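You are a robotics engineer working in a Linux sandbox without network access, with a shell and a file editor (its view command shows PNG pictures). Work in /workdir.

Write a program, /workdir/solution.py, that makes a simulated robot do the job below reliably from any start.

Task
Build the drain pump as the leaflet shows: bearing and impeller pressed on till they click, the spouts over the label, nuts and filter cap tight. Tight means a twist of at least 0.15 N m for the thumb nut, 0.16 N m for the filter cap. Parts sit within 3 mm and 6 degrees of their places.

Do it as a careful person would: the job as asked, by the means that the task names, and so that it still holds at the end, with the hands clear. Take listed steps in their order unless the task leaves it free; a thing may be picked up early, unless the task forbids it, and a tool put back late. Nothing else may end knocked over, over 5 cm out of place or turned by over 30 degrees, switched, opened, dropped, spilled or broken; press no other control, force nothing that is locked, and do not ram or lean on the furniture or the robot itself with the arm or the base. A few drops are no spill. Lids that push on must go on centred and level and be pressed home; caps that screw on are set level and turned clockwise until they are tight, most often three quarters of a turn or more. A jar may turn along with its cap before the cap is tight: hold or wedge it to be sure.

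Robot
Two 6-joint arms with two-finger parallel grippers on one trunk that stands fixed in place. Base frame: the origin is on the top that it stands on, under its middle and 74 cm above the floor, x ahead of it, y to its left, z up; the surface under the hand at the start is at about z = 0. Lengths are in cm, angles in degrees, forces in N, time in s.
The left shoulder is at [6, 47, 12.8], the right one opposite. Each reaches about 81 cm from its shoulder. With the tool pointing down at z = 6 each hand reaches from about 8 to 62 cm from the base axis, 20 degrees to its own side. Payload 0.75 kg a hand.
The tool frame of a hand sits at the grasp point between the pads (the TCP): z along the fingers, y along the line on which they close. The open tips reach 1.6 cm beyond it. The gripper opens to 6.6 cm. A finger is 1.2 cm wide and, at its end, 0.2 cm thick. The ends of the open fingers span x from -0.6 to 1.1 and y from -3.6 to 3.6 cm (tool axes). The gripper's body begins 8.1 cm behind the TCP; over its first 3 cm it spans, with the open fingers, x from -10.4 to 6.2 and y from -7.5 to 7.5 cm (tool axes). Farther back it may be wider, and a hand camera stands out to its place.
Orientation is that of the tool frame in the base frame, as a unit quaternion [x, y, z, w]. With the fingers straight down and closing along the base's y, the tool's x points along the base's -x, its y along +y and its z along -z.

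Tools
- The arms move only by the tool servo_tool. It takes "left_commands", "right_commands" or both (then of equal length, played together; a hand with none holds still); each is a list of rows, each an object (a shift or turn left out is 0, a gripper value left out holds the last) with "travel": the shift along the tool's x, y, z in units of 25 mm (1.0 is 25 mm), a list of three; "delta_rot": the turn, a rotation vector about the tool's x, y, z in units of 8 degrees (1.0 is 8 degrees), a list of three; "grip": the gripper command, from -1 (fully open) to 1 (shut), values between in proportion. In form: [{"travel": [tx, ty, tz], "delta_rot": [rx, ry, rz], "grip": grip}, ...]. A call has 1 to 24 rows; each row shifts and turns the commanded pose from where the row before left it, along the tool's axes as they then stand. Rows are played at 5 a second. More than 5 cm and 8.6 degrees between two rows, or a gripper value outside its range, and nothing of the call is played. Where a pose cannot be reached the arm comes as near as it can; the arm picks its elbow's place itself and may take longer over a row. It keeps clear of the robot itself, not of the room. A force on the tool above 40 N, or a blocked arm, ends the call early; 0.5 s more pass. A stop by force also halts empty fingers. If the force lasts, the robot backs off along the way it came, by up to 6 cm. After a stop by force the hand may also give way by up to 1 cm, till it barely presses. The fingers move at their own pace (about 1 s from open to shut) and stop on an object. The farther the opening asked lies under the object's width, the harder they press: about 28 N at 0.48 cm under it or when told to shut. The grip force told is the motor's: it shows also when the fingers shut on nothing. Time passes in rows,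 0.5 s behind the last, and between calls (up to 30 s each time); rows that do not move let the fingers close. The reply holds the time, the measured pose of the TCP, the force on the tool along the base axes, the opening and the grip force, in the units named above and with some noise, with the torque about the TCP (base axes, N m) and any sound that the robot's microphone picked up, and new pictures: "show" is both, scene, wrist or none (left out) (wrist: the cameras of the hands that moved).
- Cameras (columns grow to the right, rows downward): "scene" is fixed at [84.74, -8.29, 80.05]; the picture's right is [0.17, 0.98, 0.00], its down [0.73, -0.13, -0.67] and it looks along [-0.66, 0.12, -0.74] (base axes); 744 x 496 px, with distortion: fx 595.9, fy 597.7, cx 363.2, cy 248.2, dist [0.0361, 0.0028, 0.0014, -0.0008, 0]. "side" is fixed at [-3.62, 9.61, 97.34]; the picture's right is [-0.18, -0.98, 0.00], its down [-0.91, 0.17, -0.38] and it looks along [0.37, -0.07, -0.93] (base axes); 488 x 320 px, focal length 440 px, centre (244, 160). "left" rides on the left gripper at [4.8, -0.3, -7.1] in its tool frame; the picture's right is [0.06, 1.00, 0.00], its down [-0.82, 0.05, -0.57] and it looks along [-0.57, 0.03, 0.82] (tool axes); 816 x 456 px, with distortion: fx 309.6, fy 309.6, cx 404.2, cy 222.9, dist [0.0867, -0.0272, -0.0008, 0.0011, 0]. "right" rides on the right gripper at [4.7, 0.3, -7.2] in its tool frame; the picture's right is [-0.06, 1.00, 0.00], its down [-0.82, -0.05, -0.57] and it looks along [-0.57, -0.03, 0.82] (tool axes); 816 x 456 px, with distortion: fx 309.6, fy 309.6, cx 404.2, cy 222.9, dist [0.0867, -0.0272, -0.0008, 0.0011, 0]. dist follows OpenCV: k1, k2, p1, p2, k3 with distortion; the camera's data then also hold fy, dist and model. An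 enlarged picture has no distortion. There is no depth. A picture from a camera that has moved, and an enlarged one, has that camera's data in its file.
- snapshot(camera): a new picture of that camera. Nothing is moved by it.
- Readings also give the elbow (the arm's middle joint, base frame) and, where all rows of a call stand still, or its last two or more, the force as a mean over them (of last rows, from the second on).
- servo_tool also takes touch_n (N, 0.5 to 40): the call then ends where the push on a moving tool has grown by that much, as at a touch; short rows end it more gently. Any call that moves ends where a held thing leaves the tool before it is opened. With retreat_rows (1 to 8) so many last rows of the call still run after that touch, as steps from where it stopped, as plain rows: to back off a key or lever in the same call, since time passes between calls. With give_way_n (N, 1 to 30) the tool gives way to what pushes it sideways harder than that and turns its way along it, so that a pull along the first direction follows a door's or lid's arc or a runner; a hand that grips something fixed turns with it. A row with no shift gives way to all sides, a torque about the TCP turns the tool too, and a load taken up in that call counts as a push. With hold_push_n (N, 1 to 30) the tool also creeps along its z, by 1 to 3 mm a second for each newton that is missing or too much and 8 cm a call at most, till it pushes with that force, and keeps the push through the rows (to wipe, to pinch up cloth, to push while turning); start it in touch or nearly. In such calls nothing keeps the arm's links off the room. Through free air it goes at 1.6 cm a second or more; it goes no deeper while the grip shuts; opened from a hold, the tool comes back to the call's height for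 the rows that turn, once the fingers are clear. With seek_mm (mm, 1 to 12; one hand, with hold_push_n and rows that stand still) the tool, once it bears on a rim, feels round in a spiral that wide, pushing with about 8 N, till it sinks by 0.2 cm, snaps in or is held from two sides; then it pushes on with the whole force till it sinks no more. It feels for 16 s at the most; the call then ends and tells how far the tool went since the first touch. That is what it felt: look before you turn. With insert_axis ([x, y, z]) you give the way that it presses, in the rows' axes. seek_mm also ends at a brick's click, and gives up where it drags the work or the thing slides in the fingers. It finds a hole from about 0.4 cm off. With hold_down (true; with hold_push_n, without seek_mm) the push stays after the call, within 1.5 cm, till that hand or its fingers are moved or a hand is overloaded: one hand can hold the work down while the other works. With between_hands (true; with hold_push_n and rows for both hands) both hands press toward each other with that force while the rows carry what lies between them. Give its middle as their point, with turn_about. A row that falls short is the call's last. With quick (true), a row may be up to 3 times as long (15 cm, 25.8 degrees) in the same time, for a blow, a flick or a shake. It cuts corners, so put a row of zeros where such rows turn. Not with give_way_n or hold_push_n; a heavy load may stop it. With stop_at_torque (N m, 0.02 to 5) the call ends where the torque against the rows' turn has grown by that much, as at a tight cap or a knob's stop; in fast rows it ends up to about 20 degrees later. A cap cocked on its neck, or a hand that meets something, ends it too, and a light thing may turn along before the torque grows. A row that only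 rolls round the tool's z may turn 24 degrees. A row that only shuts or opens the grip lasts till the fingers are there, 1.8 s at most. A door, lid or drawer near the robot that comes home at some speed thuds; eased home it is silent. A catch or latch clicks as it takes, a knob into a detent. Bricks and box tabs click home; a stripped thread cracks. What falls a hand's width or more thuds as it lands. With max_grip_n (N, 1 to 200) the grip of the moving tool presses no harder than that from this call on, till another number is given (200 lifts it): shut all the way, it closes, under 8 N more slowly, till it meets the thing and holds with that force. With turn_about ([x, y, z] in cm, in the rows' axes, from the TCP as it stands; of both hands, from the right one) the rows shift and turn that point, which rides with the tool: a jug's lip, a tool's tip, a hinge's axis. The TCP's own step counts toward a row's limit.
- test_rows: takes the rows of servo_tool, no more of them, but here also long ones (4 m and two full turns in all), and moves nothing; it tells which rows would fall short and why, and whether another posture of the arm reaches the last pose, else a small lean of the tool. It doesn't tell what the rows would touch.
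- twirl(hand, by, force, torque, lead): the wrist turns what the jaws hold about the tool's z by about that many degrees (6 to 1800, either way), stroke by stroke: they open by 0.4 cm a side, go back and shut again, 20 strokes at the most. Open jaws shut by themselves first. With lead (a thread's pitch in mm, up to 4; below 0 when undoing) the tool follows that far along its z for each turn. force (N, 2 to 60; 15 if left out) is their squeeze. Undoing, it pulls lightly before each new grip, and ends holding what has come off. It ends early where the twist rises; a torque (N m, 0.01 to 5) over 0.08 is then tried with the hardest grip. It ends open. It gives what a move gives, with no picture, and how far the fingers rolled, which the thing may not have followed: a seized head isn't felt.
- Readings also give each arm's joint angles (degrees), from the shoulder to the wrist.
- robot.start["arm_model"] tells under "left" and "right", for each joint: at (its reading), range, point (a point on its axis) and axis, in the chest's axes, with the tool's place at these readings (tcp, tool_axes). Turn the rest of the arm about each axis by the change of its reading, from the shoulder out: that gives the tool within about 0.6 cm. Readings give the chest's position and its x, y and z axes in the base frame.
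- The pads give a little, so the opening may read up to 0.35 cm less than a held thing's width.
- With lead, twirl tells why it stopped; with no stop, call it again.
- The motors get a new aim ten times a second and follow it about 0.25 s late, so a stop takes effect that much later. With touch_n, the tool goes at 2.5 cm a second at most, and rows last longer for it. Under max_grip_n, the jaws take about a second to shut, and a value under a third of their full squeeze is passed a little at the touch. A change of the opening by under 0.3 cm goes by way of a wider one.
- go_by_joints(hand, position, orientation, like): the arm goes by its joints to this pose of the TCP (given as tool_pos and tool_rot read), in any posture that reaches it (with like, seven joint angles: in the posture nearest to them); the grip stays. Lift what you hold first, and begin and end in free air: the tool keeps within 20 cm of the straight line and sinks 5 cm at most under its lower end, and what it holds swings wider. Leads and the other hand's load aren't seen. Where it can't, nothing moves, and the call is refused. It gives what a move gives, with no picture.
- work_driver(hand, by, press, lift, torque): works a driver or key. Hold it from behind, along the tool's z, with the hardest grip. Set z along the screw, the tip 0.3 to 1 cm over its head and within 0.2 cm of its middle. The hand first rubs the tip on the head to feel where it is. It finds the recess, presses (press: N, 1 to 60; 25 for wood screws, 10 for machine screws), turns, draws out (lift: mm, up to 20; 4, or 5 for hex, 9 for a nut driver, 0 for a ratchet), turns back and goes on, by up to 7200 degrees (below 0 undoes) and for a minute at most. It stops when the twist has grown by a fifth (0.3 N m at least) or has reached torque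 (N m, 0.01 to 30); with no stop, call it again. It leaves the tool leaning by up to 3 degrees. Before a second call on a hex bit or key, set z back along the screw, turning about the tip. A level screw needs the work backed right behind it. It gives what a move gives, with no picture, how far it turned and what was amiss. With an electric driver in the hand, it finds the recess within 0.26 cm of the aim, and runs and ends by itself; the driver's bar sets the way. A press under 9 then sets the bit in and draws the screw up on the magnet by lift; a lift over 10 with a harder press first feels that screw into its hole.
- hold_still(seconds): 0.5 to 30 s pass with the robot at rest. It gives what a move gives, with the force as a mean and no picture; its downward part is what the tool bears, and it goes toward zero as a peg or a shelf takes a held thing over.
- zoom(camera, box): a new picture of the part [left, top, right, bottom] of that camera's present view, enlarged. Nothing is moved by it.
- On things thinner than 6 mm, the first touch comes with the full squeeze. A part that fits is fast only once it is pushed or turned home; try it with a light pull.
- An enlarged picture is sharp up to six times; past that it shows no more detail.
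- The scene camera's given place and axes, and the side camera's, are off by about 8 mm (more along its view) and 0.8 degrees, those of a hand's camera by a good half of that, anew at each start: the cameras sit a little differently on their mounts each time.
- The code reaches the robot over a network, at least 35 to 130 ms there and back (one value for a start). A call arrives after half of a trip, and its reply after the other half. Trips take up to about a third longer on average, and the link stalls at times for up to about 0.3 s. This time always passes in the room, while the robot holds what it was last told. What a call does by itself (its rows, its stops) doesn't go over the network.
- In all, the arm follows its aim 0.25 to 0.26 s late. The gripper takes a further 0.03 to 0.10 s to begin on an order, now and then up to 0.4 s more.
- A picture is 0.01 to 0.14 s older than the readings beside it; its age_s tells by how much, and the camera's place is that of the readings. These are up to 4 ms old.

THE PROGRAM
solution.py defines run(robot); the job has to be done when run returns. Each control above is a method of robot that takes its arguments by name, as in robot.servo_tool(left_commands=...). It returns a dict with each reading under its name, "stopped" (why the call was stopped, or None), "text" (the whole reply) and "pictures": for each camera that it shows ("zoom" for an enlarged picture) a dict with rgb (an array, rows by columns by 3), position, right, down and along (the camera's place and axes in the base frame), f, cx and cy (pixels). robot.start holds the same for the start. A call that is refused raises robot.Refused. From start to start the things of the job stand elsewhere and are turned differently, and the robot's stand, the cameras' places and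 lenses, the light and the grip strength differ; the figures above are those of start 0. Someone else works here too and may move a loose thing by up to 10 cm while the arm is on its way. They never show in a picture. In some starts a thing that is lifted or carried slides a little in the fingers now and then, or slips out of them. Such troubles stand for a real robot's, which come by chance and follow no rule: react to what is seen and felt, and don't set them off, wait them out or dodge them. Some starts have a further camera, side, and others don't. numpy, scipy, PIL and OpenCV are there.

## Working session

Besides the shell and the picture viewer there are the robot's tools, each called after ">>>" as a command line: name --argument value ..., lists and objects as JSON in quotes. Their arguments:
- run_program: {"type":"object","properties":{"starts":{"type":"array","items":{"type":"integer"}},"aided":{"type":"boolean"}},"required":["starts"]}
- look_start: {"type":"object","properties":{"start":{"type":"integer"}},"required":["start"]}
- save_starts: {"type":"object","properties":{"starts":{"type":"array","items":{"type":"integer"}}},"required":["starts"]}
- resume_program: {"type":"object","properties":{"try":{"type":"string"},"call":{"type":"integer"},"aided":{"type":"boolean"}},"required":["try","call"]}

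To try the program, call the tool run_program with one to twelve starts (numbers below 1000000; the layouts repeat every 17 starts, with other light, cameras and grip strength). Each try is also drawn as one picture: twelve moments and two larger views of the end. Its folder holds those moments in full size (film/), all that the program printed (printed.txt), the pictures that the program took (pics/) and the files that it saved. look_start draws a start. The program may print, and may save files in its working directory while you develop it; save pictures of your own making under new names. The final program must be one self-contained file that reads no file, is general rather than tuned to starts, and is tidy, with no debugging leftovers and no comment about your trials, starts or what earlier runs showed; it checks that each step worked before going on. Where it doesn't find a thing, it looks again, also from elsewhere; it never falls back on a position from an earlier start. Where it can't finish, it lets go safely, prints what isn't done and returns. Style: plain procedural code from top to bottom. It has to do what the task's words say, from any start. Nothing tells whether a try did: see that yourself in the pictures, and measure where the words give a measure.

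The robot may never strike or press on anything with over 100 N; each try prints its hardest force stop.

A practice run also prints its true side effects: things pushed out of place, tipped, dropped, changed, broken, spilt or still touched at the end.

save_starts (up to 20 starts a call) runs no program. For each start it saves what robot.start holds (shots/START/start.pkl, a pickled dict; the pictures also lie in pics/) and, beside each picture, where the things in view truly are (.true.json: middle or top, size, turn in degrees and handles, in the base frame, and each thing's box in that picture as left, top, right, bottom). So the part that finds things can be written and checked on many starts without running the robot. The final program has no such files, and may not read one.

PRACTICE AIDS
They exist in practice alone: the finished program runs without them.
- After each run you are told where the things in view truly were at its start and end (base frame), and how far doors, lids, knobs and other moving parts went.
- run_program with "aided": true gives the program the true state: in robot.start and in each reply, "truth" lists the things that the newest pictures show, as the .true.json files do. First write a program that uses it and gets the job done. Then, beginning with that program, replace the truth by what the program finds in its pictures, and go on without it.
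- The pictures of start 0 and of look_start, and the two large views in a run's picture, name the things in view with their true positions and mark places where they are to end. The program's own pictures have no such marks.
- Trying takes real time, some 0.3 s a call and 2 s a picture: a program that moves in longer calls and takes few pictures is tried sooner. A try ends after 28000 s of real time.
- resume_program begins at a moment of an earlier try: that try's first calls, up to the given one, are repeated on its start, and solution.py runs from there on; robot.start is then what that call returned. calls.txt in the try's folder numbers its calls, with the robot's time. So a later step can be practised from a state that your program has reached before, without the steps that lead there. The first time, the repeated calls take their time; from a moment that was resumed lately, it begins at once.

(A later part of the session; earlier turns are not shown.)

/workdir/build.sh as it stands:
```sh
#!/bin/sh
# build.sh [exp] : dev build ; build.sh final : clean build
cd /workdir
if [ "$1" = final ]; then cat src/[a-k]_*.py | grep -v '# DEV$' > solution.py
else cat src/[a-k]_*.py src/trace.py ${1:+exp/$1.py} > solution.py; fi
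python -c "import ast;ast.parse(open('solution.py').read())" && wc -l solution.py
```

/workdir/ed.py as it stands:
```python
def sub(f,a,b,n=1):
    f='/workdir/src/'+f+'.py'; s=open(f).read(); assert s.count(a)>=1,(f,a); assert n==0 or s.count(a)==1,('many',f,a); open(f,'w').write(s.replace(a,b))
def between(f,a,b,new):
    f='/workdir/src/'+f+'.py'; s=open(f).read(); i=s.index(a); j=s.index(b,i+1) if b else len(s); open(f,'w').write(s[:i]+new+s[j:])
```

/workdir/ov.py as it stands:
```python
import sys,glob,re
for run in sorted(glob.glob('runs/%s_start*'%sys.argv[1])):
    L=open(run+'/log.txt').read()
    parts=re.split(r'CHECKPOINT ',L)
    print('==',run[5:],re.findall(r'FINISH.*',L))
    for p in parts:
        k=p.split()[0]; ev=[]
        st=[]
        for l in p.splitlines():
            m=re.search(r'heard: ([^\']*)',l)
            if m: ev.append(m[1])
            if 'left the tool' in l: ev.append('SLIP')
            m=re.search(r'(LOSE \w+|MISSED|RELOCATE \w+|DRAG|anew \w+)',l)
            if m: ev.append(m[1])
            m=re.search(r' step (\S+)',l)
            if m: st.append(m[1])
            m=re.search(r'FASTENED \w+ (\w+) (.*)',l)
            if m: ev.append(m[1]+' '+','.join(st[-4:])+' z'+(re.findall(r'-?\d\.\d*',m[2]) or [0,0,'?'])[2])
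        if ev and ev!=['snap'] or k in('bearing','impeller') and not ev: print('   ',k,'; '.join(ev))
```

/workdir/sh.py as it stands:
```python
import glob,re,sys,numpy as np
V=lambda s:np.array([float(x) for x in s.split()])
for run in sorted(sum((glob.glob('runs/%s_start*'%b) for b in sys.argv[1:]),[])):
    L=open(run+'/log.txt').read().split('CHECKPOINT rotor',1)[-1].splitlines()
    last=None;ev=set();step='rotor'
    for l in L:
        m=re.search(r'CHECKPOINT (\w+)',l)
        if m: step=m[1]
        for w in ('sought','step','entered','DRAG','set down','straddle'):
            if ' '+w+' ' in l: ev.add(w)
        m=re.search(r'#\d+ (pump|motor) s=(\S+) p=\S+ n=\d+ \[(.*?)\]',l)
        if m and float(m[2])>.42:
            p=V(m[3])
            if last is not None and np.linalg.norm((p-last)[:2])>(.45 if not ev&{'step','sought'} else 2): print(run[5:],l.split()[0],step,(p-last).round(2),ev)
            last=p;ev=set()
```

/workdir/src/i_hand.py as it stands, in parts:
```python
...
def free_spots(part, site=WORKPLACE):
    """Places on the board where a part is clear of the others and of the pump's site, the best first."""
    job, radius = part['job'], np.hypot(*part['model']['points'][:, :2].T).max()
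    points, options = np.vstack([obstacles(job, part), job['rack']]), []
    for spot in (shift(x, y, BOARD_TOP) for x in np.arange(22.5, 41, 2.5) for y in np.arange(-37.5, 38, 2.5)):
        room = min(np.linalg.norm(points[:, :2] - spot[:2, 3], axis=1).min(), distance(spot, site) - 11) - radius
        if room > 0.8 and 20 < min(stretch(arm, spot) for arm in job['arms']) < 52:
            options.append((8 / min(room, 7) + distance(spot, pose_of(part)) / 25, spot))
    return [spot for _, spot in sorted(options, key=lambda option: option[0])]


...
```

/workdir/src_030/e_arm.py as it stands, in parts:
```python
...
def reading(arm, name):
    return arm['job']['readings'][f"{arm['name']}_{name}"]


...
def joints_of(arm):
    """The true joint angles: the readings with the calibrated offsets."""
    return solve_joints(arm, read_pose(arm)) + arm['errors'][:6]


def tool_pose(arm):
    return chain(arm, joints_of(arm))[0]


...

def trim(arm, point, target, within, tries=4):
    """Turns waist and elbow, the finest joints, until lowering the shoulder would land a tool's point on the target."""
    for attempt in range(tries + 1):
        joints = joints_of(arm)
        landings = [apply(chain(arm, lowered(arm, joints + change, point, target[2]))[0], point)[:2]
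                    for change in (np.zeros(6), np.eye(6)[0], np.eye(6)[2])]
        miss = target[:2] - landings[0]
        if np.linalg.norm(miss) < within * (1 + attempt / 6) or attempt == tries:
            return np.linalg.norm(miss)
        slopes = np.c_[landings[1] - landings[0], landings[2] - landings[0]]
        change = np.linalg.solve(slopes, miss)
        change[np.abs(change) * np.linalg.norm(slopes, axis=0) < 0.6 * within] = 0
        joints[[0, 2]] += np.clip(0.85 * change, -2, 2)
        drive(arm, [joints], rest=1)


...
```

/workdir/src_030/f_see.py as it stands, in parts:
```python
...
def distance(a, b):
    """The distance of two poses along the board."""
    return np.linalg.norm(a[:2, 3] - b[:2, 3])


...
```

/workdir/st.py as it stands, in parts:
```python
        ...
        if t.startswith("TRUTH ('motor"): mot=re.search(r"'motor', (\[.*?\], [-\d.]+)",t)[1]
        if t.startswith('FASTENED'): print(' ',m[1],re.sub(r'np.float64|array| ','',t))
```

```bash
cd /workdir && cp -r src src_031 && python ov.py 031 | cut -c1-220; python sh.py 031 | cut -c1-200; python st3.py 031 | sed 's/np.float64//g' | grep -v "pressed h"; df -h /workdir | tail -1
```

```text
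== 031_start100 ['FINISH [] MB 290 real 2052 cpu 72']
    motor RELOCATE impeller; RELOCATE motor
    nut True 0.12,0.12,0.20,0.26 z0.05
    nut True 0.16,0.20,0.27,0.33 z-0.
    nut True 0.13,0.18,0.26,0.30 z0.05
    cap True 0.10,0.07,0.21,0.33 z-0.04
== 031_start101 ['FINISH [] MB 306 real 2016 cpu 88']
    motor RELOCATE motor; SLIP; LOSE motor; RELOCATE motor
    impeller LOSE impeller; snap
    nut True 0.23,0.17,0.10,0.25 z-0.02
    nut True 0.03,0.15,0.21,0.30 z0.02
    nut True 0.06,0.18,0.24,0.31 z0.06
    cap True 0.04,0.17,0.27,0.33 z-0.07
== 031_start1234 ['FINISH [] MB 292 real 1875 cpu 75']
    motor RELOCATE nut; RELOCATE motor
    nut True 0.19,0.12,0.01,0.39 z0.03
    nut True 0.08,0.10,0.21,0.28 z-0.03
    nut True 0.09,0.17,0.27,0.32 z0.02
    cap True 0.16,0.22,0.24,0.28 z-0.07
== 031_start50021 ['FINISH [] MB 346 real 1953 cpu 69']
    motor RELOCATE motor
    nut True 0.17,0.16,-0.02,0.45 z0.02
    nut True 0.14,0.09,0.23,0.33 z0.02
    nut True 0.18,0.18,0.29,0.33 z0.01
    cap True 0.03,0.19,0.26,0.33 z-0.07
== 031_start777777 ['FINISH [] MB 337 real 1920 cpu 73']
    motor RELOCATE nut; RELOCATE motor
    nut True 0.13,0.05,0.32,0.42 z0.01
    nut True 0.10,0.15,0.21,0.32 z0.02
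    nut True 0.18,0.06,0.06,0.34 z0.02
    cap True 0.17,0.18,0.24,0.33 z-0.08
== 031_start86 ['FINISH [] MB 295 real 1926 cpu 75']
    motor RELOCATE nut; RELOCATE motor
    nut True 0.21,0.12,0.05,0.27 z0.04
    nut True 0.18,0.12,0.03,0.34 z-0.02
    nut True 0.06,0.15,0.26,0.33 z0.01
    cap True 0.04,0.20,0.25,0.35 z-0.04
== 031_start88 ['FINISH [] MB 318 real 2040 cpu 74']
    motor RELOCATE filter; RELOCATE motor
    nut True 0.26,0.04,0.17,0.30 z0.08
    nut True 0.02,0.09,0.26,0.28 z0.07
    nut True 0.13,0.14,0.02,0.32 z0.05
    cap True 0.05,0.09,0.32,0.29 z-0.07
== 031_start91 ['FINISH [] MB 350 real 2292 cpu 163']
    motor RELOCATE housing; RELOCATE motor
    bearing MISSED; LOSE bearing; snap
    impeller RELOCATE impeller; snap
    nut True 0.13,0.19,0.27,0.34 z0.
    nut True 0.07,0.18,0.28,0.31 z0.04
    nut True 0.10,0.12,0.22,0.27 z0.12
    filter RELOCATE filter
    cap True 0.09,0.05,0.22,0.29 z0.01
== 031_start97 ['FINISH [] MB 349 real 2022 cpu 115']
    motor RELOCATE nut; RELOCATE motor
    nut True 0.10,0.09,0.34,0.34 z0.02
    nut True 0.09,0.05,0.31,0.44 z0.07
    nut True 0.05,0.18,0.24,0.33 z0.07
    cap True 0.08,0.08,0.22,0.33 z-0.06
== 031_start99 ['FINISH [] MB 353 real 1951 cpu 80']
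    motor RELOCATE cap; RELOCATE motor
    housing RELOCATE housing
    nut True 0.02,0.07,0.24,0.34 z0.01
    nut True 0.08,0.10,0.25,0.33 z0.02
    nut True 0.11,0.18,0.22,0.28 z0.02
    filter RELOCATE filter
    cap True 0.07,0.10,0.23,0.33 z-0.05
031_start100 [327 nut [ 0.99 -2.8   0.02] {'step', 'straddle'}
031_start86 [559 cap [ 1.53 -1.98 -0.04] {'step', 'straddle'}
031_start97 [314 nut [ 1.2  -2.49  0.01] {'step', 'straddle'}
031_start99 [332 nut [ 0.5   2.07 -0.02] {'step', 'straddle'}
rotor 10 near pct [0.1  0.13 0.15 0.17] seek rate by bin [(5, 0), (3, 0), (2, 0), (0, 0), (0, 0), (0, 0)]
bearing 17 near pct [0.13 0.19 0.23 0.29] seek rate by bin [(8, 0), (3, 0), (3, 0), (1, 0), (2, 0), (0, 0)]
impeller 10 near pct [0.11 0.16 0.17 0.19] seek rate by bin [(3, 1), (3, 0), (4, 3), (0, 0), (0, 0), (0, 0)]
ring 11 near pct [0.11 0.16 0.18 0.19] seek rate by bin [(5, 3), (3, 3), (3, 3), (0, 0), (0, 0), (0, 0)]
       031_start100 0.13 (-0.17, (1.24)) None None
       031_start86 0.18 (-0.83, (0.59)) (-0.02, (0.59)) True
       031_start97 0.03 (-0.75, (0.83)) (0.05, (0.83)) True
housing 13 near pct [0.16 0.2  0.31 0.39] seek rate by bin [(3, 0), (3, 1), (3, 1), (1, 0), (1, 0), (2, 0)]
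       031_start91 0.16 (-1.73, (0.34)) (-0.09, (0.34)) True
       031_start97 0.14 (-0.93, (0.34)) (0.63, (0.35)) True
nut 35 near pct [0.12 0.17 0.25 0.3 ] seek rate by bin [(15, 4), (8, 3), (5, 2), (3, 1), (3, 0), (1, 0)]
       031_start100 0.06 (-0.73, (0.52)) (-0.05, (0.49)) True
       031_start88 0.19 (-0.96, (0.46)) (-0.29, (0.46)) True
       031_start91 0.12 (-0.86, (0.46)) (-0.18, (0.46)) True
filter 10 near pct [0.09 0.14 0.16 0.16] seek rate by bin [(6, 0), (2, 0), (2, 0), (0, 0), (0, 0), (0, 0)]
cap 12 near pct [0.15 0.18 0.23 0.25] seek rate by bin [(5, 0), (2, 0), (2, 0), (3, 0), (0, 0), (0, 0)]
/dev/vda        252G   14G   68G  18% /
```

```bash
cd /workdir && diff -rq src src_031; ./build.sh final && python lint.py; awk 'length>120' solution.py | wc -l; grep -n -i "DEV\b\|trace(\|log(\|tell(\|truth\|open(\|pickle\|print(" solution.py; cat src/b_geom.py src/c_models.py
```

```text
2130 solution.py
default never overridden trim tries
UNDEFINED run trouble
['position', 'down', 'along', 'cx', 'cy', 's edges onto the picture', 'text', 'snapshot', 'axis', 'chest position', 'point', 'xyz', ' errors and the landmarks', 'gap', 's pose in the part', 'the pump is out of reach', 'snap', 'pop', 'force', ' height over the motor', 'left']
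0
270:# The ranges of log(red / green) and log(blue / green); parts that aren't listed are grey.
507:        twins = [other for apart, other in rivals if apart < 0.25 and np.trace(other[:3, :3].T @ guess[:3, :3]) > 2.95]
536:    red, green, blue = np.log(np.median(sample(view['image'], grid).reshape(-1, 3)[inside], axis=0) + 4)
2127:        print('The pump is built.')
2129:        print(f"Stopped: {trouble}. Not done: {', '.join(steps)}.")
# ---------------------------------------------------------------- solids and their visible edges

def lathe(profile, place=np.eye(4), smooth=()):
    """A turned solid; the profile runs through (radius, height) with the material on its left."""
    return {'profile': np.array(profile, float), 'place': place, 'smooth': smooth}


def block(corners, place=np.eye(4), drawn=True):
    """The convex solid spanned by the corners, with its planes and its sharp edges."""
    points = apply(place, corners)
    hull = ConvexHull(points)
    edges = []
    for face, neighbours in enumerate(hull.neighbors):
        for other in neighbours:
            if drawn and other > face and hull.equations[face, :3] @ hull.equations[other, :3] < 0.85:
                edges.append(sorted(set(hull.simplices[face]) & set(hull.simplices[other])))
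    return {'planes': np.unique(hull.equations.round(6), axis=0), 'edges': [points[edge] for edge in sorted(edges)],
            'corners': points}


def box(xs, ys, zs, place=np.eye(4), drawn=True):
    return block([(x, y, z) for x in xs for y in ys for z in zs], place, drawn)


def fractions(length, spacing, least=1):
    count = max(least, int(round(length / spacing)))
    return (np.arange(count) + 0.5) / count


def make_model(solids, spacing):
    """Collects the solids and samples points and tangents along their sharp edges."""
    points, tangents = [np.zeros((0, 3))], [np.zeros((0, 3))]
    for solid in solids:
        for a, b in solid.get('edges', ()):
            along = fractions(np.linalg.norm(b - a), spacing)[:, None]
            points.append(a + along * (b - a))
            tangents.append(np.tile(unit(b - a), (len(along), 1)))
        for index, (radius, height) in enumerate(solid.get('profile', ())):
            closing = index > 0 and np.allclose(solid['profile'][0], (radius, height))
            if radius > 0 and index not in solid['smooth'] and not closing:
                angle = 2 * np.pi * fractions(2 * np.pi * radius, spacing, 12)
                cos, sin, zero = np.cos(angle), np.sin(angle), np.zeros(len(angle))
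                points.append(apply(solid['place'], np.c_[radius * cos, radius * sin, zero + height]))
                tangents.append(np.c_[-sin, cos, zero] @ solid['place'][:3, :3].T)
    return {'solids': solids, 'spacing': spacing, 'points': np.vstack(points), 'tangents': np.vstack(tangents)}


def hides(model, eye, points):
    """Which of the points (in the model's frame) the model hides from the eye."""
    hidden = np.zeros(len(points), bool)
    reach = np.linalg.norm(eye - points, axis=1, keepdims=True)
    rays = (eye - points) / reach
    with np.errstate(divide='ignore', invalid='ignore'):
        for solid in model['solids']:
            if 'planes' in solid:
                normals, offsets = solid['planes'][:, :3], solid['planes'][:, 3]
                rate = rays @ normals.T + 1e-12
                crossing = -(points @ normals.T + offsets + 0.004) / rate
                enter = np.where(rate < 0, crossing, 0).max(axis=1, initial=0)
                hidden |= enter < np.minimum(np.where(rate > 0, crossing, np.inf).min(axis=1), reach[:, 0])
            if 'profile' not in solid:
                continue
            p, d = apply(inverse(solid['place']), points), rays @ solid['place'][:3, :3]
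            (r0, z0), (dr, dz) = solid['profile'][:-1].T, np.diff(solid['profile'], axis=0).T
            flat = np.abs(dz) < 1e-6
            slope = dr / np.where(flat, 1, dz)
            radius, growth = r0 + slope * (p[:, 2:] - z0), slope * d[:, 2:]
            a = d[:, :1] ** 2 + d[:, 1:2] ** 2 - growth ** 2
            b = p[:, :1] * d[:, :1] + p[:, 1:2] * d[:, 1:2] - radius * growth
            root = np.sqrt(b * b - a * (p[:, :1] ** 2 + p[:, 1:2] ** 2 - radius ** 2))
            for sign in (-1, 1):
                t = np.where(flat, (z0 - p[:, 2:]) / d[:, 2:], (-b + sign * root) / a)
                r = np.hypot(p[:, :1] + t * d[:, :1], p[:, 1:2] + t * d[:, 1:2])
                along = np.where(flat, (r - r0) / dr, (p[:, 2:] + t * d[:, 2:] - z0) / dz)
                hidden |= ((t > 0.02) & (t < reach) & (along >= 0) & (along <= 1)).any(axis=1)
    return hidden


def outlines(model, eye):
    """Points and tangents where the turned surfaces curve out of sight."""
    points, tangents = [np.zeros((0, 3))], [np.zeros((0, 3))]
    for solid in model['solids']:
        if 'profile' not in solid:
            continue
        x, y, z = apply(inverse(solid['place']), eye)
        for (r0, z0), (r1, z1) in zip(solid['profile'][:-1], solid['profile'][1:]):
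            if z1 - z0 < 0.15 or max(r0, r1) == 0:
                continue
            cosine = (r0 + (r1 - r0) / (z1 - z0) * (z - z0)) / max(np.hypot(x, y), 1e-6)
            for sign in (-1, 1) if abs(cosine) < 0.95 else ():
                angle = np.arctan2(y, x) + sign * np.arccos(cosine)
                ends = [(r * np.cos(angle), r * np.sin(angle), h) for r, h in ((r0, z0), (r1, z1))]
                a, b = apply(solid['place'], ends)
                along = fractions(z1 - z0, model['spacing'])[:, None]
                points.append(a + along * (b - a))
                tangents.append(np.tile(unit(b - a), (len(along), 1)))
    return np.vstack(points), np.vstack(tangents)


def visible_edges(model, pose, view, screens=(), margin=3):
    """The model's edge points and tangents (its own frame) that the view shows past the screens (model, pose)."""
    eye = apply(inverse(pose), view['pose'][:3, 3])
    points, tangents = (np.vstack(pair) for pair in zip((model['points'], model['tangents']), outlines(model, eye)))
    keep = np.abs((unit(eye - points) * tangents).sum(axis=1)) < 0.97
    if margin is not None:
        keep &= in_view(view, apply(pose, points), margin)
    points, tangents = points[keep], tangents[keep]
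    for screen, place in [(model, pose), *screens]:
        keep = ~hides(screen, apply(inverse(place), view['pose'][:3, 3]), apply(inverse(place) @ pose, points))
        points, tangents = points[keep], tangents[keep]
    return points, tangents


# ---------------------------------------------------------------- the parts of the kit

POST_CIRCLE = 5.6
POSTS = [turn('z', angle) @ shift(y=POST_CIRCLE) for angle in (0, 120, 240)]


def motor_solids():
    """The origin lies under the bore; the label faces -y."""
    corners = [(5.8, 6.2), (-5.8, 6.2), (-5.8, -4.0), (5.8, -4.0)]
    plate = [(x + 0.78 * np.cos(a), y + 0.78 * np.sin(a), z) for k, (x, y) in enumerate(corners)
             for a in np.radians(90 * k + np.arange(0, 91, 22.5)) for z in (0.03, 0.28)]
    solids = [block(plate),
              lathe([(0, 4.0), (3.7, 4.0), (3.7, 4.59), (2.7, 4.59), (2.7, 5.28), (2.58, 5.4), (2.39, 5.4),
                     (2.39, 4.59), (1.065, 4.59), (1.065, 0.4), (0, 0.4)], smooth=(9,)),
              box((-2.2, 2.2), (-2, 2), (0.3, 3.9), drawn=False),
              box((-3.1, 3.1), (-4.0, -1.2), (0.3, 3.4), drawn=False),
              box((-2.44, 2.44), (-4.78, -4.03), (0.3, 2.84))]
    for post in POSTS:
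        solids.append(lathe([(0.59, 0.3), (0.59, 7.63), (0.293, 7.63), (0.293, 9.2), (0.193, 9.3), (0, 9.3)],
                            post, (3,)))
        solids.append(box((-0.385, 0.385), (-2.0, -0.4), (4.02, 4.585), post))
    return solids


def housing_solids(place):
    """The spouts face -y."""
    solids = [lathe([(0, 0.06), (3.5, 0.06), (3.5, 3.33), (3.3, 3.5), (2.5, 3.5), (2.5, 7.59), (1.98, 7.59),
                     (1.98, 3.5), (1.25, 3.5), (1.25, 0.5), (0, 0.5)], place, (3, 7, 9))]
    for post in (place @ post for post in POSTS):
        solids.append(lathe([(0.354, 3.1), (1.005, 3.1), (1.005, 3.47), (0.354, 3.47), (0.354, 3.1)], post))
        solids.append(box((-0.79, 0.79), (-2.5, -0.6), (3.105, 3.465), post))
        solids.append(box((-0.76, 0.76), (-2.5, -0.6), (3.05, 3.52), post, drawn=False))
    for height, radius, end in ((5.1, 1.4, 6.2), (1.8, 1.0, 6.77)):
        solids.append(lathe([(radius, 2.2), (radius, end - 0.62), (radius + 0.12, end - 0.6), (radius, end),
                             (radius - 0.21, end), (radius - 0.21, 2.2)], place @ shift(z=height) @ turn('x', 90),
                            (0, 1, 5)))
    return solids


MODELS = {
    'motor': make_model(motor_solids(), 0.25),
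    'rotor': make_model([lathe([(0, 0.03), (0.945, 0.03), (0.945, 3.55), (0.298, 3.56), (0.298, 6.12), (0.208, 6.2),
                                (0, 6.2)], smooth=(4,))], 0.1),
    'bearing': make_model([lathe([(0.33, 0), (1.0, 0), (1.0, 0.36), (1.395, 0.36), (1.395, 1.12), (1.315, 1.2),
                                  (0.33, 1.2), (0.33, 0)])], 0.08),
    'impeller': make_model([lathe([(0, 1.2), (0.33, 0.03), (1.7, 0.03), (1.7, 0.285), (0.6, 0.285), (0.6, 1.57),
                                   (0, 1.57)])]
                           + [box((0.4, 1.695), (-0.113, 0.113), (0.285, 1.51), turn('z', angle))
                              for angle in (0, 90, 180, 270)], 0.1),
    'ring': make_model([lathe([(2.755, 0.07), (3.1, 0.07), (3.1, 0.43), (2.755, 0.43), (2.755, 0.07)])], 0.2),
    'housing': make_model(housing_solids(shift()), 0.2),
    'nut': make_model([lathe([(0.33, 0.05), (0.7, 0), (0.7, 0.4), (1.1, 0.4), (1.1, 1.52), (1.02, 1.6), (0.33, 1.6),
                              (0.33, 0.05)])], 0.07),
    'filter': make_model([lathe([(0, 0), (1.7, 0), (1.905, 0.21), (0, 0.21)]),
                          lathe([(1.75, 3.5), (1.75, 0.2)], smooth=(0, 1)),
                          {'edges': [apply(turn('z', angle), [(1.885, y, 0.35), (1.885, y, 3.5)])
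                                     for angle in range(0, 360, 30) for y in (-0.145, 0.145)]},
                          lathe([(0, 3.5), (1.905, 3.5), (1.905, 3.76), (1.85, 3.81), (0, 3.81)], smooth=(3,)),
                          box((-1.075, 1.075), (-0.233, 0.233), (3.81, 5.18))], 0.14),
    'cap': make_model([lathe([(0, 2.4), (2.58, 0.05), (2.895, 0.05), (2.895, 2.68), (2.775, 2.8), (0, 2.8)]),
                       box((-2.115, 2.115), (-0.385, 0.385), (2.8, 3.88))], 0.15),
    'collar': make_model([lathe([(0.99, 0), (1.405, 0), (1.405, 0.7), (0.99, 0.7), (0.99, 0)])], 0.1),
    'pump': make_model(motor_solids() + housing_solids(shift(z=4.56)), 0.25),
}
SYMMETRY = {'motor': 360, 'rotor': 0, 'bearing': 0, 'impeller': 90, 'ring': 0, 'housing': 360, 'nut': 0, 'filter': 180,
            'cap': 180, 'collar': 0, 'pump': 360}
# The ranges of log(red / green) and log(blue / green); parts that aren't listed are grey.
GREY = ((-0.5, 0.25), (-0.4, 0.3))
COLOURS = {'bearing': ((-0.15, 0.7), (-3.0, -0.5)), 'impeller': ((-2.5, -0.4), (-1.5, -0.1)),
           'ring': ((0.15, 2.2), (-0.8, 0.2)), 'filter': ((-1.8, -0.25), (0.2, 1.2)),
           'collar': ((-0.25, 0.45), (-1.05, -0.16))}
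TIP = np.array([0.3, 0.0, 1.6])


def finger_corners(gap, side, length):
    """A finger's near and far, inner and outer corners at a length behind its tip, in the tool frame."""
    return [(x, side * (gap / 2 + y), TIP[2] - length)
            for x in (TIP[0] + 0.515 + 0.19 * length, TIP[0] - 0.515 - 0.355 * length)
            for y in (0.097 * length, 0.08 + 0.47 * length)]


def finger_outline(gap):
    """The finger edges that stand out against the board in the hand's own camera."""
    edges = []
    for side in (-1, 1):
        tip, back = np.array(finger_corners(gap, side, 0)), np.array(finger_corners(gap, side, 3))
        edges += [(tip[0], tip[2]), (tip[1], back[1]), (tip[2], back[2])]
    return make_model([{'edges': edges}], 0.1)


def finger_screen(gap):
    """What the fingers hide from the hand's own camera."""
    solids = []
    for side in (-1, 1):
        finger = finger_corners(gap - 0.08, side, -0.06) + finger_corners(gap, side, 7.5)
        knuckle = [(x, side * (gap / 2 + y), z)
                   for x, z in ((1.5, -2.0), (2.6, -3.6), (2.6, -7.5), (-2, -7.5)) for y in (0.5, 5)]
        solids += [block(finger, shift(x=0.03), drawn=False), block(knuckle, drawn=False)]
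    return make_model(solids, 1)
```

```bash
cd /workdir && grep -v '# DEV$' src/d_fit.py
```

```text
# ---------------------------------------------------------------- fitting models to pictures

def camera_pose(picture):
    pose = shift(*picture['position'])
    pose[:3, :3] = Rotation.from_matrix(np.c_[picture['right'], picture['down'], picture['along']]).as_matrix()
    return pose


def make_lens(picture):
    """A camera's data."""
    return {'pose': camera_pose(picture), 'f': float(picture['f']), 'size': np.array(np.shape(picture['rgb'])[1::-1]),
            'centre': np.array([picture['cx'], picture['cy']]) - 0.5,
            'bulge': np.zeros(5) if picture.get('dist') is None else np.asarray(picture['dist'], float)}


def make_view(picture):
    """An undistorted picture with its camera's data and the level of its grain."""
    image, lens = np.asarray(picture['rgb'], np.float32), make_lens(picture)
    if lens['bulge'].any():
        matrix = np.array([[lens['f'], 0, lens['centre'][0]], [0, lens['f'], lens['centre'][1]], [0, 0, 1]])
        image = cv2.undistort(image, matrix, lens['bulge'])
    soft = cv2.GaussianBlur(image, (0, 0), 1.0)
    grain = np.percentile(np.linalg.norm(soft[:, 2:] - soft[:, :-2], axis=2)[::3, ::3], 50) / 2
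    return lens | {'image': image, 'grain': max(grain, 0.3), 'fields': {}, 'screens': []}


def project(view, points):
    local = apply(inverse(view['pose']), points)
    return view['centre'] + view['f'] * local[..., :2] / np.maximum(local[..., 2:], 0.1)


def in_view(view, points, margin=0):
    pixels = project(view, points)
    return ((pixels >= margin) & (pixels <= view['size'] - 1 - margin)).all(axis=-1)


def sight_line(view, pixel):
    return view['pose'][:3, :3] @ unit(np.r_[(np.asarray(pixel) - view['centre']) / view['f'], 1])


def edge_pixels(view, pose, points, tangents):
    """Pixels and unit normals of edge points."""
    pixels = project(view, apply(pose, points))
    along = unit(project(view, apply(pose, points + 0.01 * tangents)) - pixels)
    return pixels, np.c_[-along[:, 1], along[:, 0]]


def sample(image, pixels):
    pixels = pixels.astype(np.float32)
    return cv2.remap(image, pixels[..., 0], pixels[..., 1], cv2.INTER_LINEAR, borderMode=cv2.BORDER_REPLICATE)


def edges_across(view, pixels, normals, reach):
    """Offsets along the normals and weights of the clearest edges within reach of each pixel."""
    offsets = np.arange(-reach - 3, reach + 4)
    line = pixels[:, None] + offsets[None, :, None] * normals[:, None]
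    side = np.c_[normals[:, 1], -normals[:, 0]][:, None]
    strips = [sample(view['image'], line + k * side) for k in (-3, -1.5, 0, 1.5, 3)]
    across = np.linalg.norm(gaussian_filter1d(sum(strips) / 5, 1.0, axis=1, order=1), axis=2)
    along = np.linalg.norm(gaussian_filter1d((strips[3] + strips[4] - strips[0] - strips[1]) / 9, 1.0, axis=1), axis=2)
    left, mid, right = across[:, 2:-4], across[:, 3:-3], across[:, 4:-2]
    clear = np.maximum(mid - 1.5 * along[:, 3:-3] - 0.6 * view['grain'], 0) * ((mid > left) & (mid >= right))
    best = np.argsort(-clear, axis=1)[:, :5]
    left, mid, right, clear = (np.take_along_axis(v, best, axis=1) for v in (left, mid, right, clear))
    places = best - reach + np.clip(0.5 * (left - right) / np.minimum(left - 2 * mid + right, -1e-6), -0.5, 0.5)
    return places, clear / (clear + 1.2 * view['grain'])


def edge_jacobian(view, pose, points, normals):
    """How far each edge point moves along its normal (pixels) for a step of the pose."""
    world = apply(pose, points)
    local = apply(inverse(view['pose']), world)
    slope = np.c_[normals, -(normals * local[:, :2]).sum(axis=1) / local[:, 2]] * view['f'] / local[:, 2:]
    slope = slope @ view['pose'][:3, :3].T
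    return np.c_[slope, np.cross(world - pose[:3, 3], slope)]


def proof_of(pixels, normals, matched, apart):
    """How surely matched edge points show a thing: crowded ones count as one, and all directions must match."""
    shares = np.minimum(3 / KDTree(pixels).query_ball_point(pixels, 1.5 * apart, return_length=True), 1)
    weighted = normals.T * shares
    by_direction = np.linalg.solve(weighted @ normals + np.eye(2), weighted * matched @ normals)
    weakest = np.linalg.eigvals(by_direction).real.min()
    return (np.average(matched, weights=shares) + weakest) / 2 * min(shares.sum() / 150, 1)


def no_fit(pose):
    return {'pose': pose, 'information': np.zeros((6, 6)), 'score': 0.0, 'proof': 0.0, 'count': 0}


def refine(model, prior, covariance, view, screens, stages):
    """Pulls the model's edges onto the picture's; gives the pose, its information matrix and how well it matches."""
    stiffness, pose, fit = np.linalg.inv(covariance), prior, no_fit(prior)
    for reach in stages:
        points, tangents = visible_edges(model, pose, view, [*view['screens'], *screens])
        if len(points) < 12:
            return fit
        pixels, normals = edge_pixels(view, pose, points, tangents)
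        places, weights = edges_across(view, pixels, normals, reach)
        jacobian = edge_jacobian(view, pose, points, normals)
        away, step = step_between(prior, pose), np.zeros(6)
        for sigma in np.geomspace(reach / 2.2, max(reach / 8, 0.7), 12):
            misses = places - (jacobian @ step)[:, None]
            pull = weights * np.exp(-0.5 * (misses / sigma) ** 2)
            total = pull.sum(axis=1)
            trust = total / (total + 0.15) * min(1.0, 60 / len(points)) / sigma ** 2
            information = jacobian.T @ (jacobian * trust[:, None])
            wanted = (pull * places).sum(axis=1) / (total + 1e-9)
            step = np.linalg.solve(information + stiffness, jacobian.T @ (trust * wanted) - stiffness @ away)
        pose = nudged(pose, step)
        nearness = np.exp(-0.5 * ((places - (jacobian @ step)[:, None]) / 1.2) ** 2)
        apart = model['spacing'] * view['f'] / np.linalg.norm(pose[:3, 3] - view['pose'][:3, 3])
        fit = {'pose': pose, 'information': information, 'score': (weights * nearness).max(axis=1).mean(),
               'proof': proof_of(pixels, normals, (weights ** 0.6 * nearness).max(axis=1), apart), 'count': len(points)}
    return fit


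def edge_field(view, scale):
    """Edge directions (as doubled angles) of the reduced picture, each with a strength between 0 and 1."""
    if scale not in view['fields']:
        image = cv2.resize(view['image'], None, fx=1 / scale, fy=1 / scale, interpolation=cv2.INTER_AREA)
        image = cv2.GaussianBlur(image, (0, 0), 0.8)
        gx, gy = (cv2.Scharr(image, cv2.CV_32F, *order) / 32 for order in ((1, 0), (0, 1)))
        power = (gx * gx + gy * gy).sum(axis=2)
        floor = (2.2 * view['grain'] / scale ** 0.5) ** 2 + (0.025 * image.mean(axis=2)) ** 2
        weight = 1 / (power + floor + 0.5 * cv2.GaussianBlur(power, (0, 0), 2.5))
        view['fields'][scale] = np.dstack([(gx * gx - gy * gy).sum(axis=2) * weight,
                                           2 * (gx * gy).sum(axis=2) * weight]).astype(np.float32)
    return view['fields'][scale]


def direction_maps(view, scale):
    """How well (in hundredths) the edge at each pixel of the reduced picture agrees with each of 12 directions."""
    if ('maps', scale) not in view['fields']:
        field = edge_field(view, scale)
        strength = np.linalg.norm(field, axis=2)
        maps = []
        for angle in np.arange(12) * np.pi / 6:
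            agreement = np.maximum(field @ np.float32([np.cos(angle), np.sin(angle)]), 0) / (strength + 1e-6)
            maps.append(cv2.GaussianBlur(strength * (agreement ** 4 - 0.15), (0, 0), 0.7))
        view['fields']['maps', scale] = np.rint(100 * np.stack(maps)).astype(np.int16)
    return view['fields']['maps', scale]


def slide_scores(view, pixels, normals, scale, reach, strict):
    """How well the edge points match when slid by each offset within reach (pixels of the reduced picture).

    A strict match needs the edges across the prevailing direction as well as those along it.
    """
    maps = direction_maps(view, scale)
    cells = np.round((pixels + 0.5) / scale - 0.5).astype(int)
    bins = np.round(np.arctan2(normals[:, 1], normals[:, 0]) * 12 / np.pi).astype(int) % 12
    entries = np.unique(np.c_[cells, bins], axis=0)
    entries = entries[np.linspace(0, len(entries) - 1, min(len(entries), 300)).astype(int)]
    doubled = np.exp(1j * np.pi / 6 * entries[:, 2])
    across = ((doubled * doubled.sum().conjugate()).real < 0).astype(int)
    sums = np.zeros((2, 2 * reach + 1, 2 * reach + 1), np.int16)
    for (x, y, direction), group in zip(entries, across):
        x0, y0 = max(x - reach, 0), max(y - reach, 0)
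        patch = maps[direction, y0:max(y + reach + 1, 0), x0:max(x + reach + 1, 0)]
        sums[group, y0 - y + reach:, x0 - x + reach:][:patch.shape[0], :patch.shape[1]] += patch
    sums = sums.astype(np.float32) / 100
    weakest = np.minimum(sums[0] / (len(across) - across.sum() + 1), sums[1] / (across.sum() + 1))
    scores = sums.sum(axis=0) / len(entries)
    return (0.65 * scores + 0.35 * weakest).astype(np.float32) if strict else scores


def peaks(scores, count, apart):
    """The best local maxima as (value, (column, row))."""
    rows, columns = np.nonzero(scores >= cv2.dilate(scores, np.ones((2 * apart + 1,) * 2, np.uint8)))
    order = np.argsort(-scores[rows, columns])[:count]
    return [(float(scores[rows[k], columns[k]]), np.array([columns[k], rows[k]])) for k in order]


def middle_of(model):
    return (model['points'].min(axis=0) + model['points'].max(axis=0)) * (0, 0, 0.5)


def matches(model, guesses, covariance, view, slack, screens=(), keep=4, likely=None):
    """Fits of the model from the guessed poses that match best when slid across the picture by up to slack (cm).

    In a wide search, likely tells which poses are worth a fit, and only a few are tried at any one place.
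    """
    eye, middle = view['pose'][:3, 3], middle_of(model)
    per_cm = view['f'] / np.linalg.norm(apply(guesses[0], middle) - eye)
    width = np.ptp(model['points'], axis=0)[:2].mean()
    scale = int(np.clip(round(per_cm * width ** 0.5 / (32 if slack < 4 else 20)), 1, 8))
    reach = int(np.ceil(slack * per_cm / scale))
    found = []
    for guess in guesses:
        screening = [*view['screens'], *screens] if slack < 1 else screens if slack < 4 else ()
        points, tangents = visible_edges(model, guess, view, screening, -reach * scale // 2)
        if len(points) < 12:
            continue
        scores = slide_scores(view, *edge_pixels(view, guess, points, tangents), scale, reach, bool(likely))
        found += [(value, guess, (cell - reach) * scale) for value, cell in peaks(scores, 3, 3)
                  if not likely or value > 0.08]
    poses, examined = [], []
    for value, guess, offset in sorted(found, key=lambda entry: -entry[0]):
        centre = apply(guess, middle)
        pixel = project(view, centre) + offset
        rivals = [(apart, other) for place, other in examined if (apart := np.linalg.norm(pixel - place) / per_cm) < 1]
        twins = [other for apart, other in rivals if apart < 0.25 and np.trace(other[:3, :3].T @ guess[:3, :3]) > 2.95]
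        if likely and (twins or slack > 2 and len(rivals) >= 4):
            continue
        sideways = cross_matrix(sight_line(view, pixel))
        gain = covariance[:3, :3] @ sideways.T @ np.linalg.pinv(sideways @ covariance[:3, :3] @ sideways.T, 1e-6)
        pose = shift(*gain @ sideways @ (eye - centre)) @ guess
        examined.append((pixel, guess))
        poses += [pose] if not likely or likely(pose) else []
        if len(poses) == keep or len(examined) == 6 * keep:
            break
    fits = [refine(model, pose, covariance, view, screens, (2 * scale + 4, scale + 4, 4, 3)) for pose in poses]
    return sorted(fits, key=lambda fit: -fit['score'] * fit['count'] / (fit['count'] + 30))


def search(model, guesses, covariance, view, slack, screens=()):
    """The best fit of the model from the guessed poses."""
    return (matches(model, guesses, covariance, view, slack, screens) + [no_fit(guesses[0])])[0]


def has_colour(kind, pose, view):
    """Whether the picture has a part's colour inside its outline."""
    eye, pixels = view['pose'][:3, 3], project(view, apply(pose, MODELS[kind]['points']))
    grid = np.stack(np.meshgrid(*np.linspace(pixels.min(axis=0), pixels.max(axis=0), 24).T), axis=2)
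    far = apply(view['pose'], 200 * np.dstack([(grid - view['centre']) / view['f'], np.ones((24, 24))]).reshape(-1, 3))
    inside = hides(MODELS[kind], apply(inverse(pose), eye), apply(inverse(pose), far)) & in_view(view, far)
    for screen, place in view['screens']:
        inside &= ~hides(screen, apply(inverse(place), eye), apply(inverse(place), far))
    if not inside.any():
        return False
    red, green, blue = np.log(np.median(sample(view['image'], grid).reshape(-1, 3)[inside], axis=0) + 4)
    return all(low < value < high for value, (low, high) in zip((red - green, blue - green), COLOURS.get(kind, GREY)))
```

```bash
cd /workdir && PYTHONPATH=. python - <<'E'
from ed import *
sub('i_hand','''        room = min(np.linalg.norm(points[:, :2] - spot[:2, 3], axis=1).min(), distance(spot, site) - 11) - radius
''','''        room = np.linalg.norm(points[:, :2] - spot[:2, 3], axis=1).min(initial=distance(spot, site) - 11) - radius
''')
sub('e_arm','''def trim(arm, point, target, within, tries=4):''','''def trim(arm, point, target, within):''')
sub('e_arm','''    for attempt in range(tries + 1):
        joints = joints_of(arm)
        landings''','''    for attempt in range(4):
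        joints = joints_of(arm)
        landings''')
sub('e_arm','''        if np.linalg.norm(miss) < within * (1 + attempt / 6) or attempt == tries:
            return np.linalg.norm(miss)
''','''        if np.linalg.norm(miss) < within * (1 + attempt / 6):
            return
''')
E
grep -n "trim(" src/*.py
cat > exp/giveup_held.py <<'E'
_approach0 = approach
def approach(arm, point, mouth):
    if arm['held']['kind'] == os.environ['FAIL_KIND']: raise RuntimeError('injected')
    return _approach0(arm, point, mouth)
_finish0 = finish
def finish(job, steps):
    print([(a['name'], tool_pose(a)[:3, 3].round(0), reading(a, 'finger_gap'), a['held']) for a in job['arms']]); _finish0(job, steps)
E
./build.sh giveup_held
(for k in housing nut; do FAIL_KIND=$k python mock.py 2; done > /tmp/m1 2>&1 & for k in rotor cap; do FAIL_KIND=$k python mock.py 7; done > /tmp/m2 2>&1; wait); cat /tmp/m1 /tmp/m2 | cut -c1-200
cat > exp/giveup_missing.py <<'E'
_sight0 = sightings_of
def sightings_of(part, *a):
    return [] if part['kind'] == 'bearing' else _sight0(part, *a)
_finish0 = finish
def finish(job, steps):
    print([(a['name'], tool_pose(a)[:3, 3].round(0), reading(a, 'finger_gap'), a['held']) for a in job['arms']]); _finish0(job, steps)
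E
./build.sh giveup_missing && timeout 450 python mock.py 3 2>&1 | cut -c1-260
```

```text
src/e_arm.py:160:def trim(arm, point, target, within):
src/i_hand.py:69:    trim(arm, point, target + 0.07 * unit((arm['shoulder'] - target) * (1, 1, 0)), 0.07)
2238 solution.py
Stopped: injected. Not done: housing, nut, nut, nut, filter, cap.
[('left', array([32., 44., 22.]), 6.6, None), ('right', array([ 32., -44.,  22.]), 5.800000000000001, None)]
2  calls 177 t 188 cpu 9 visits 9 reloc ['motor'] drags 0 hits {('motor', None): (6, 121, -0.1)}
Stopped: injected. Not done: nut, nut, nut, filter, cap.
[('left', array([32., 44., 22.]), 2.98, None), ('right', array([ 32., -44.,  22.]), 5.800000000000001, None)]
2  calls 196 t 213 cpu 10 visits 9 reloc ['motor'] drags 0 hits {('motor', None): (6, 121, -0.1)}
Stopped: injected. Not done: rotor, bearing, impeller, ring, housing, nut, nut, nut, filter, cap.
[('left', array([32., 44., 22.]), 6.6, None), ('right', array([ 32., -44.,  22.]), 1.4000000000000001, None)]
7  calls 100 t 87 cpu 5 visits 9 reloc ['motor'] drags 0 hits {}
Stopped: injected. Not done: cap.
[('left', array([32., 44., 22.]), 1.28, None), ('right', array([ 32., -44.,  22.]), 6.6, None)]
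7  calls 438 t 609 cpu 18 visits 9 reloc ['motor'] drags 0 hits {('motor', None): (6, 118, -0.1), ('housing', 'nut'): (4, 352, -0.2)}
2237 solution.py
Stopped: the bearing is nowhere to be seen. Not done: bearing, impeller, ring, housing, nut, nut, nut, filter, cap.
[('left', array([31., 45., 18.]), 6.6, None), ('right', array([ 38., -49.,  18.]), 6.6, None)]
3  calls 408 t 428 cpu 16 visits 81 reloc ['filter', 'motor'] drags 0 hits {}
```

```bash
cd /workdir && ./build.sh && python mock.py 6 13 2>&1 | cut -c1-160; ./build.sh final && python lint.py | head -3; awk 'length>120' solution.py | wc -l; grep -c "DEV\|injected\|pickle" solution.py; tail -32 solution.py; rm -rf src_032; cp -r src src_032; md5sum solution.py
```

```text
2231 solution.py
The pump is built.
6  calls 561 t 792 cpu 29 visits 14 reloc ['housing', 'motor', 'impeller', 'filter'] drags 0 hits {('housing', 'nut'): (8, 420, -0.3)}
The pump is built.
13  calls 545 t 742 cpu 30 visits 13 reloc ['nut', 'nut', 'motor', 'filter'] drags 0 hits {('motor', None): (6, 175, -0.1), ('housing', 'nut'): (4, 334, -0.2)}
2130 solution.py
UNDEFINED run trouble
['position', 'down', 'along', 'cx', 'cy', 's edges onto the picture', 'text', 'snapshot', 'axis', 'chest position', 'point', 'xyz', ' errors and the landmarks', 'gap', 's pose in the part', 'the pump is out of reach', 'snap', 'pop', 'force', ' height over the motor', 'left']
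0
0
    for arm in sorted(job['arms'], key=lambda arm: not arm['held']):
        if still_holds(arm):
            set_down(arm, free_spots(arm['held']))
        elif reading(arm, 'gripper_force') > 5:
            let_go(arm)
        park(arm)


def run(robot):
    job = start_job(robot)
    steps = ['motor', 'rotor', 'bearing', 'impeller', 'ring', 'housing', 'nut', 'nut', 'nut', 'filter', 'cap']
    motor, posts = job['motor'], list(POSTS)
    try:
        survey(job)
        while steps:
            kind = steps[0]
            site = next_post(job, posts) if kind == 'nut' else shift()
            if kind == 'motor':
                place_motor(job)
                match_arms(job)
            elif kind in THREADS:
                fasten(job, kind, site)
            else:
                fit_part(job, kind, site)
            if kind == 'housing':
                motor.update(kind='pump', model=MODELS['pump'])
                job['parts'] = [part for part in job['parts'] if part['seat'] is None]
            steps.pop(0)
        print('The pump is built.')
    except Exception as trouble:
        print(f"Stopped: {trouble}. Not done: {', '.join(steps)}.")
    withdraw(job)
db35cb269d5643afdb5019791459592b  solution.py
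```

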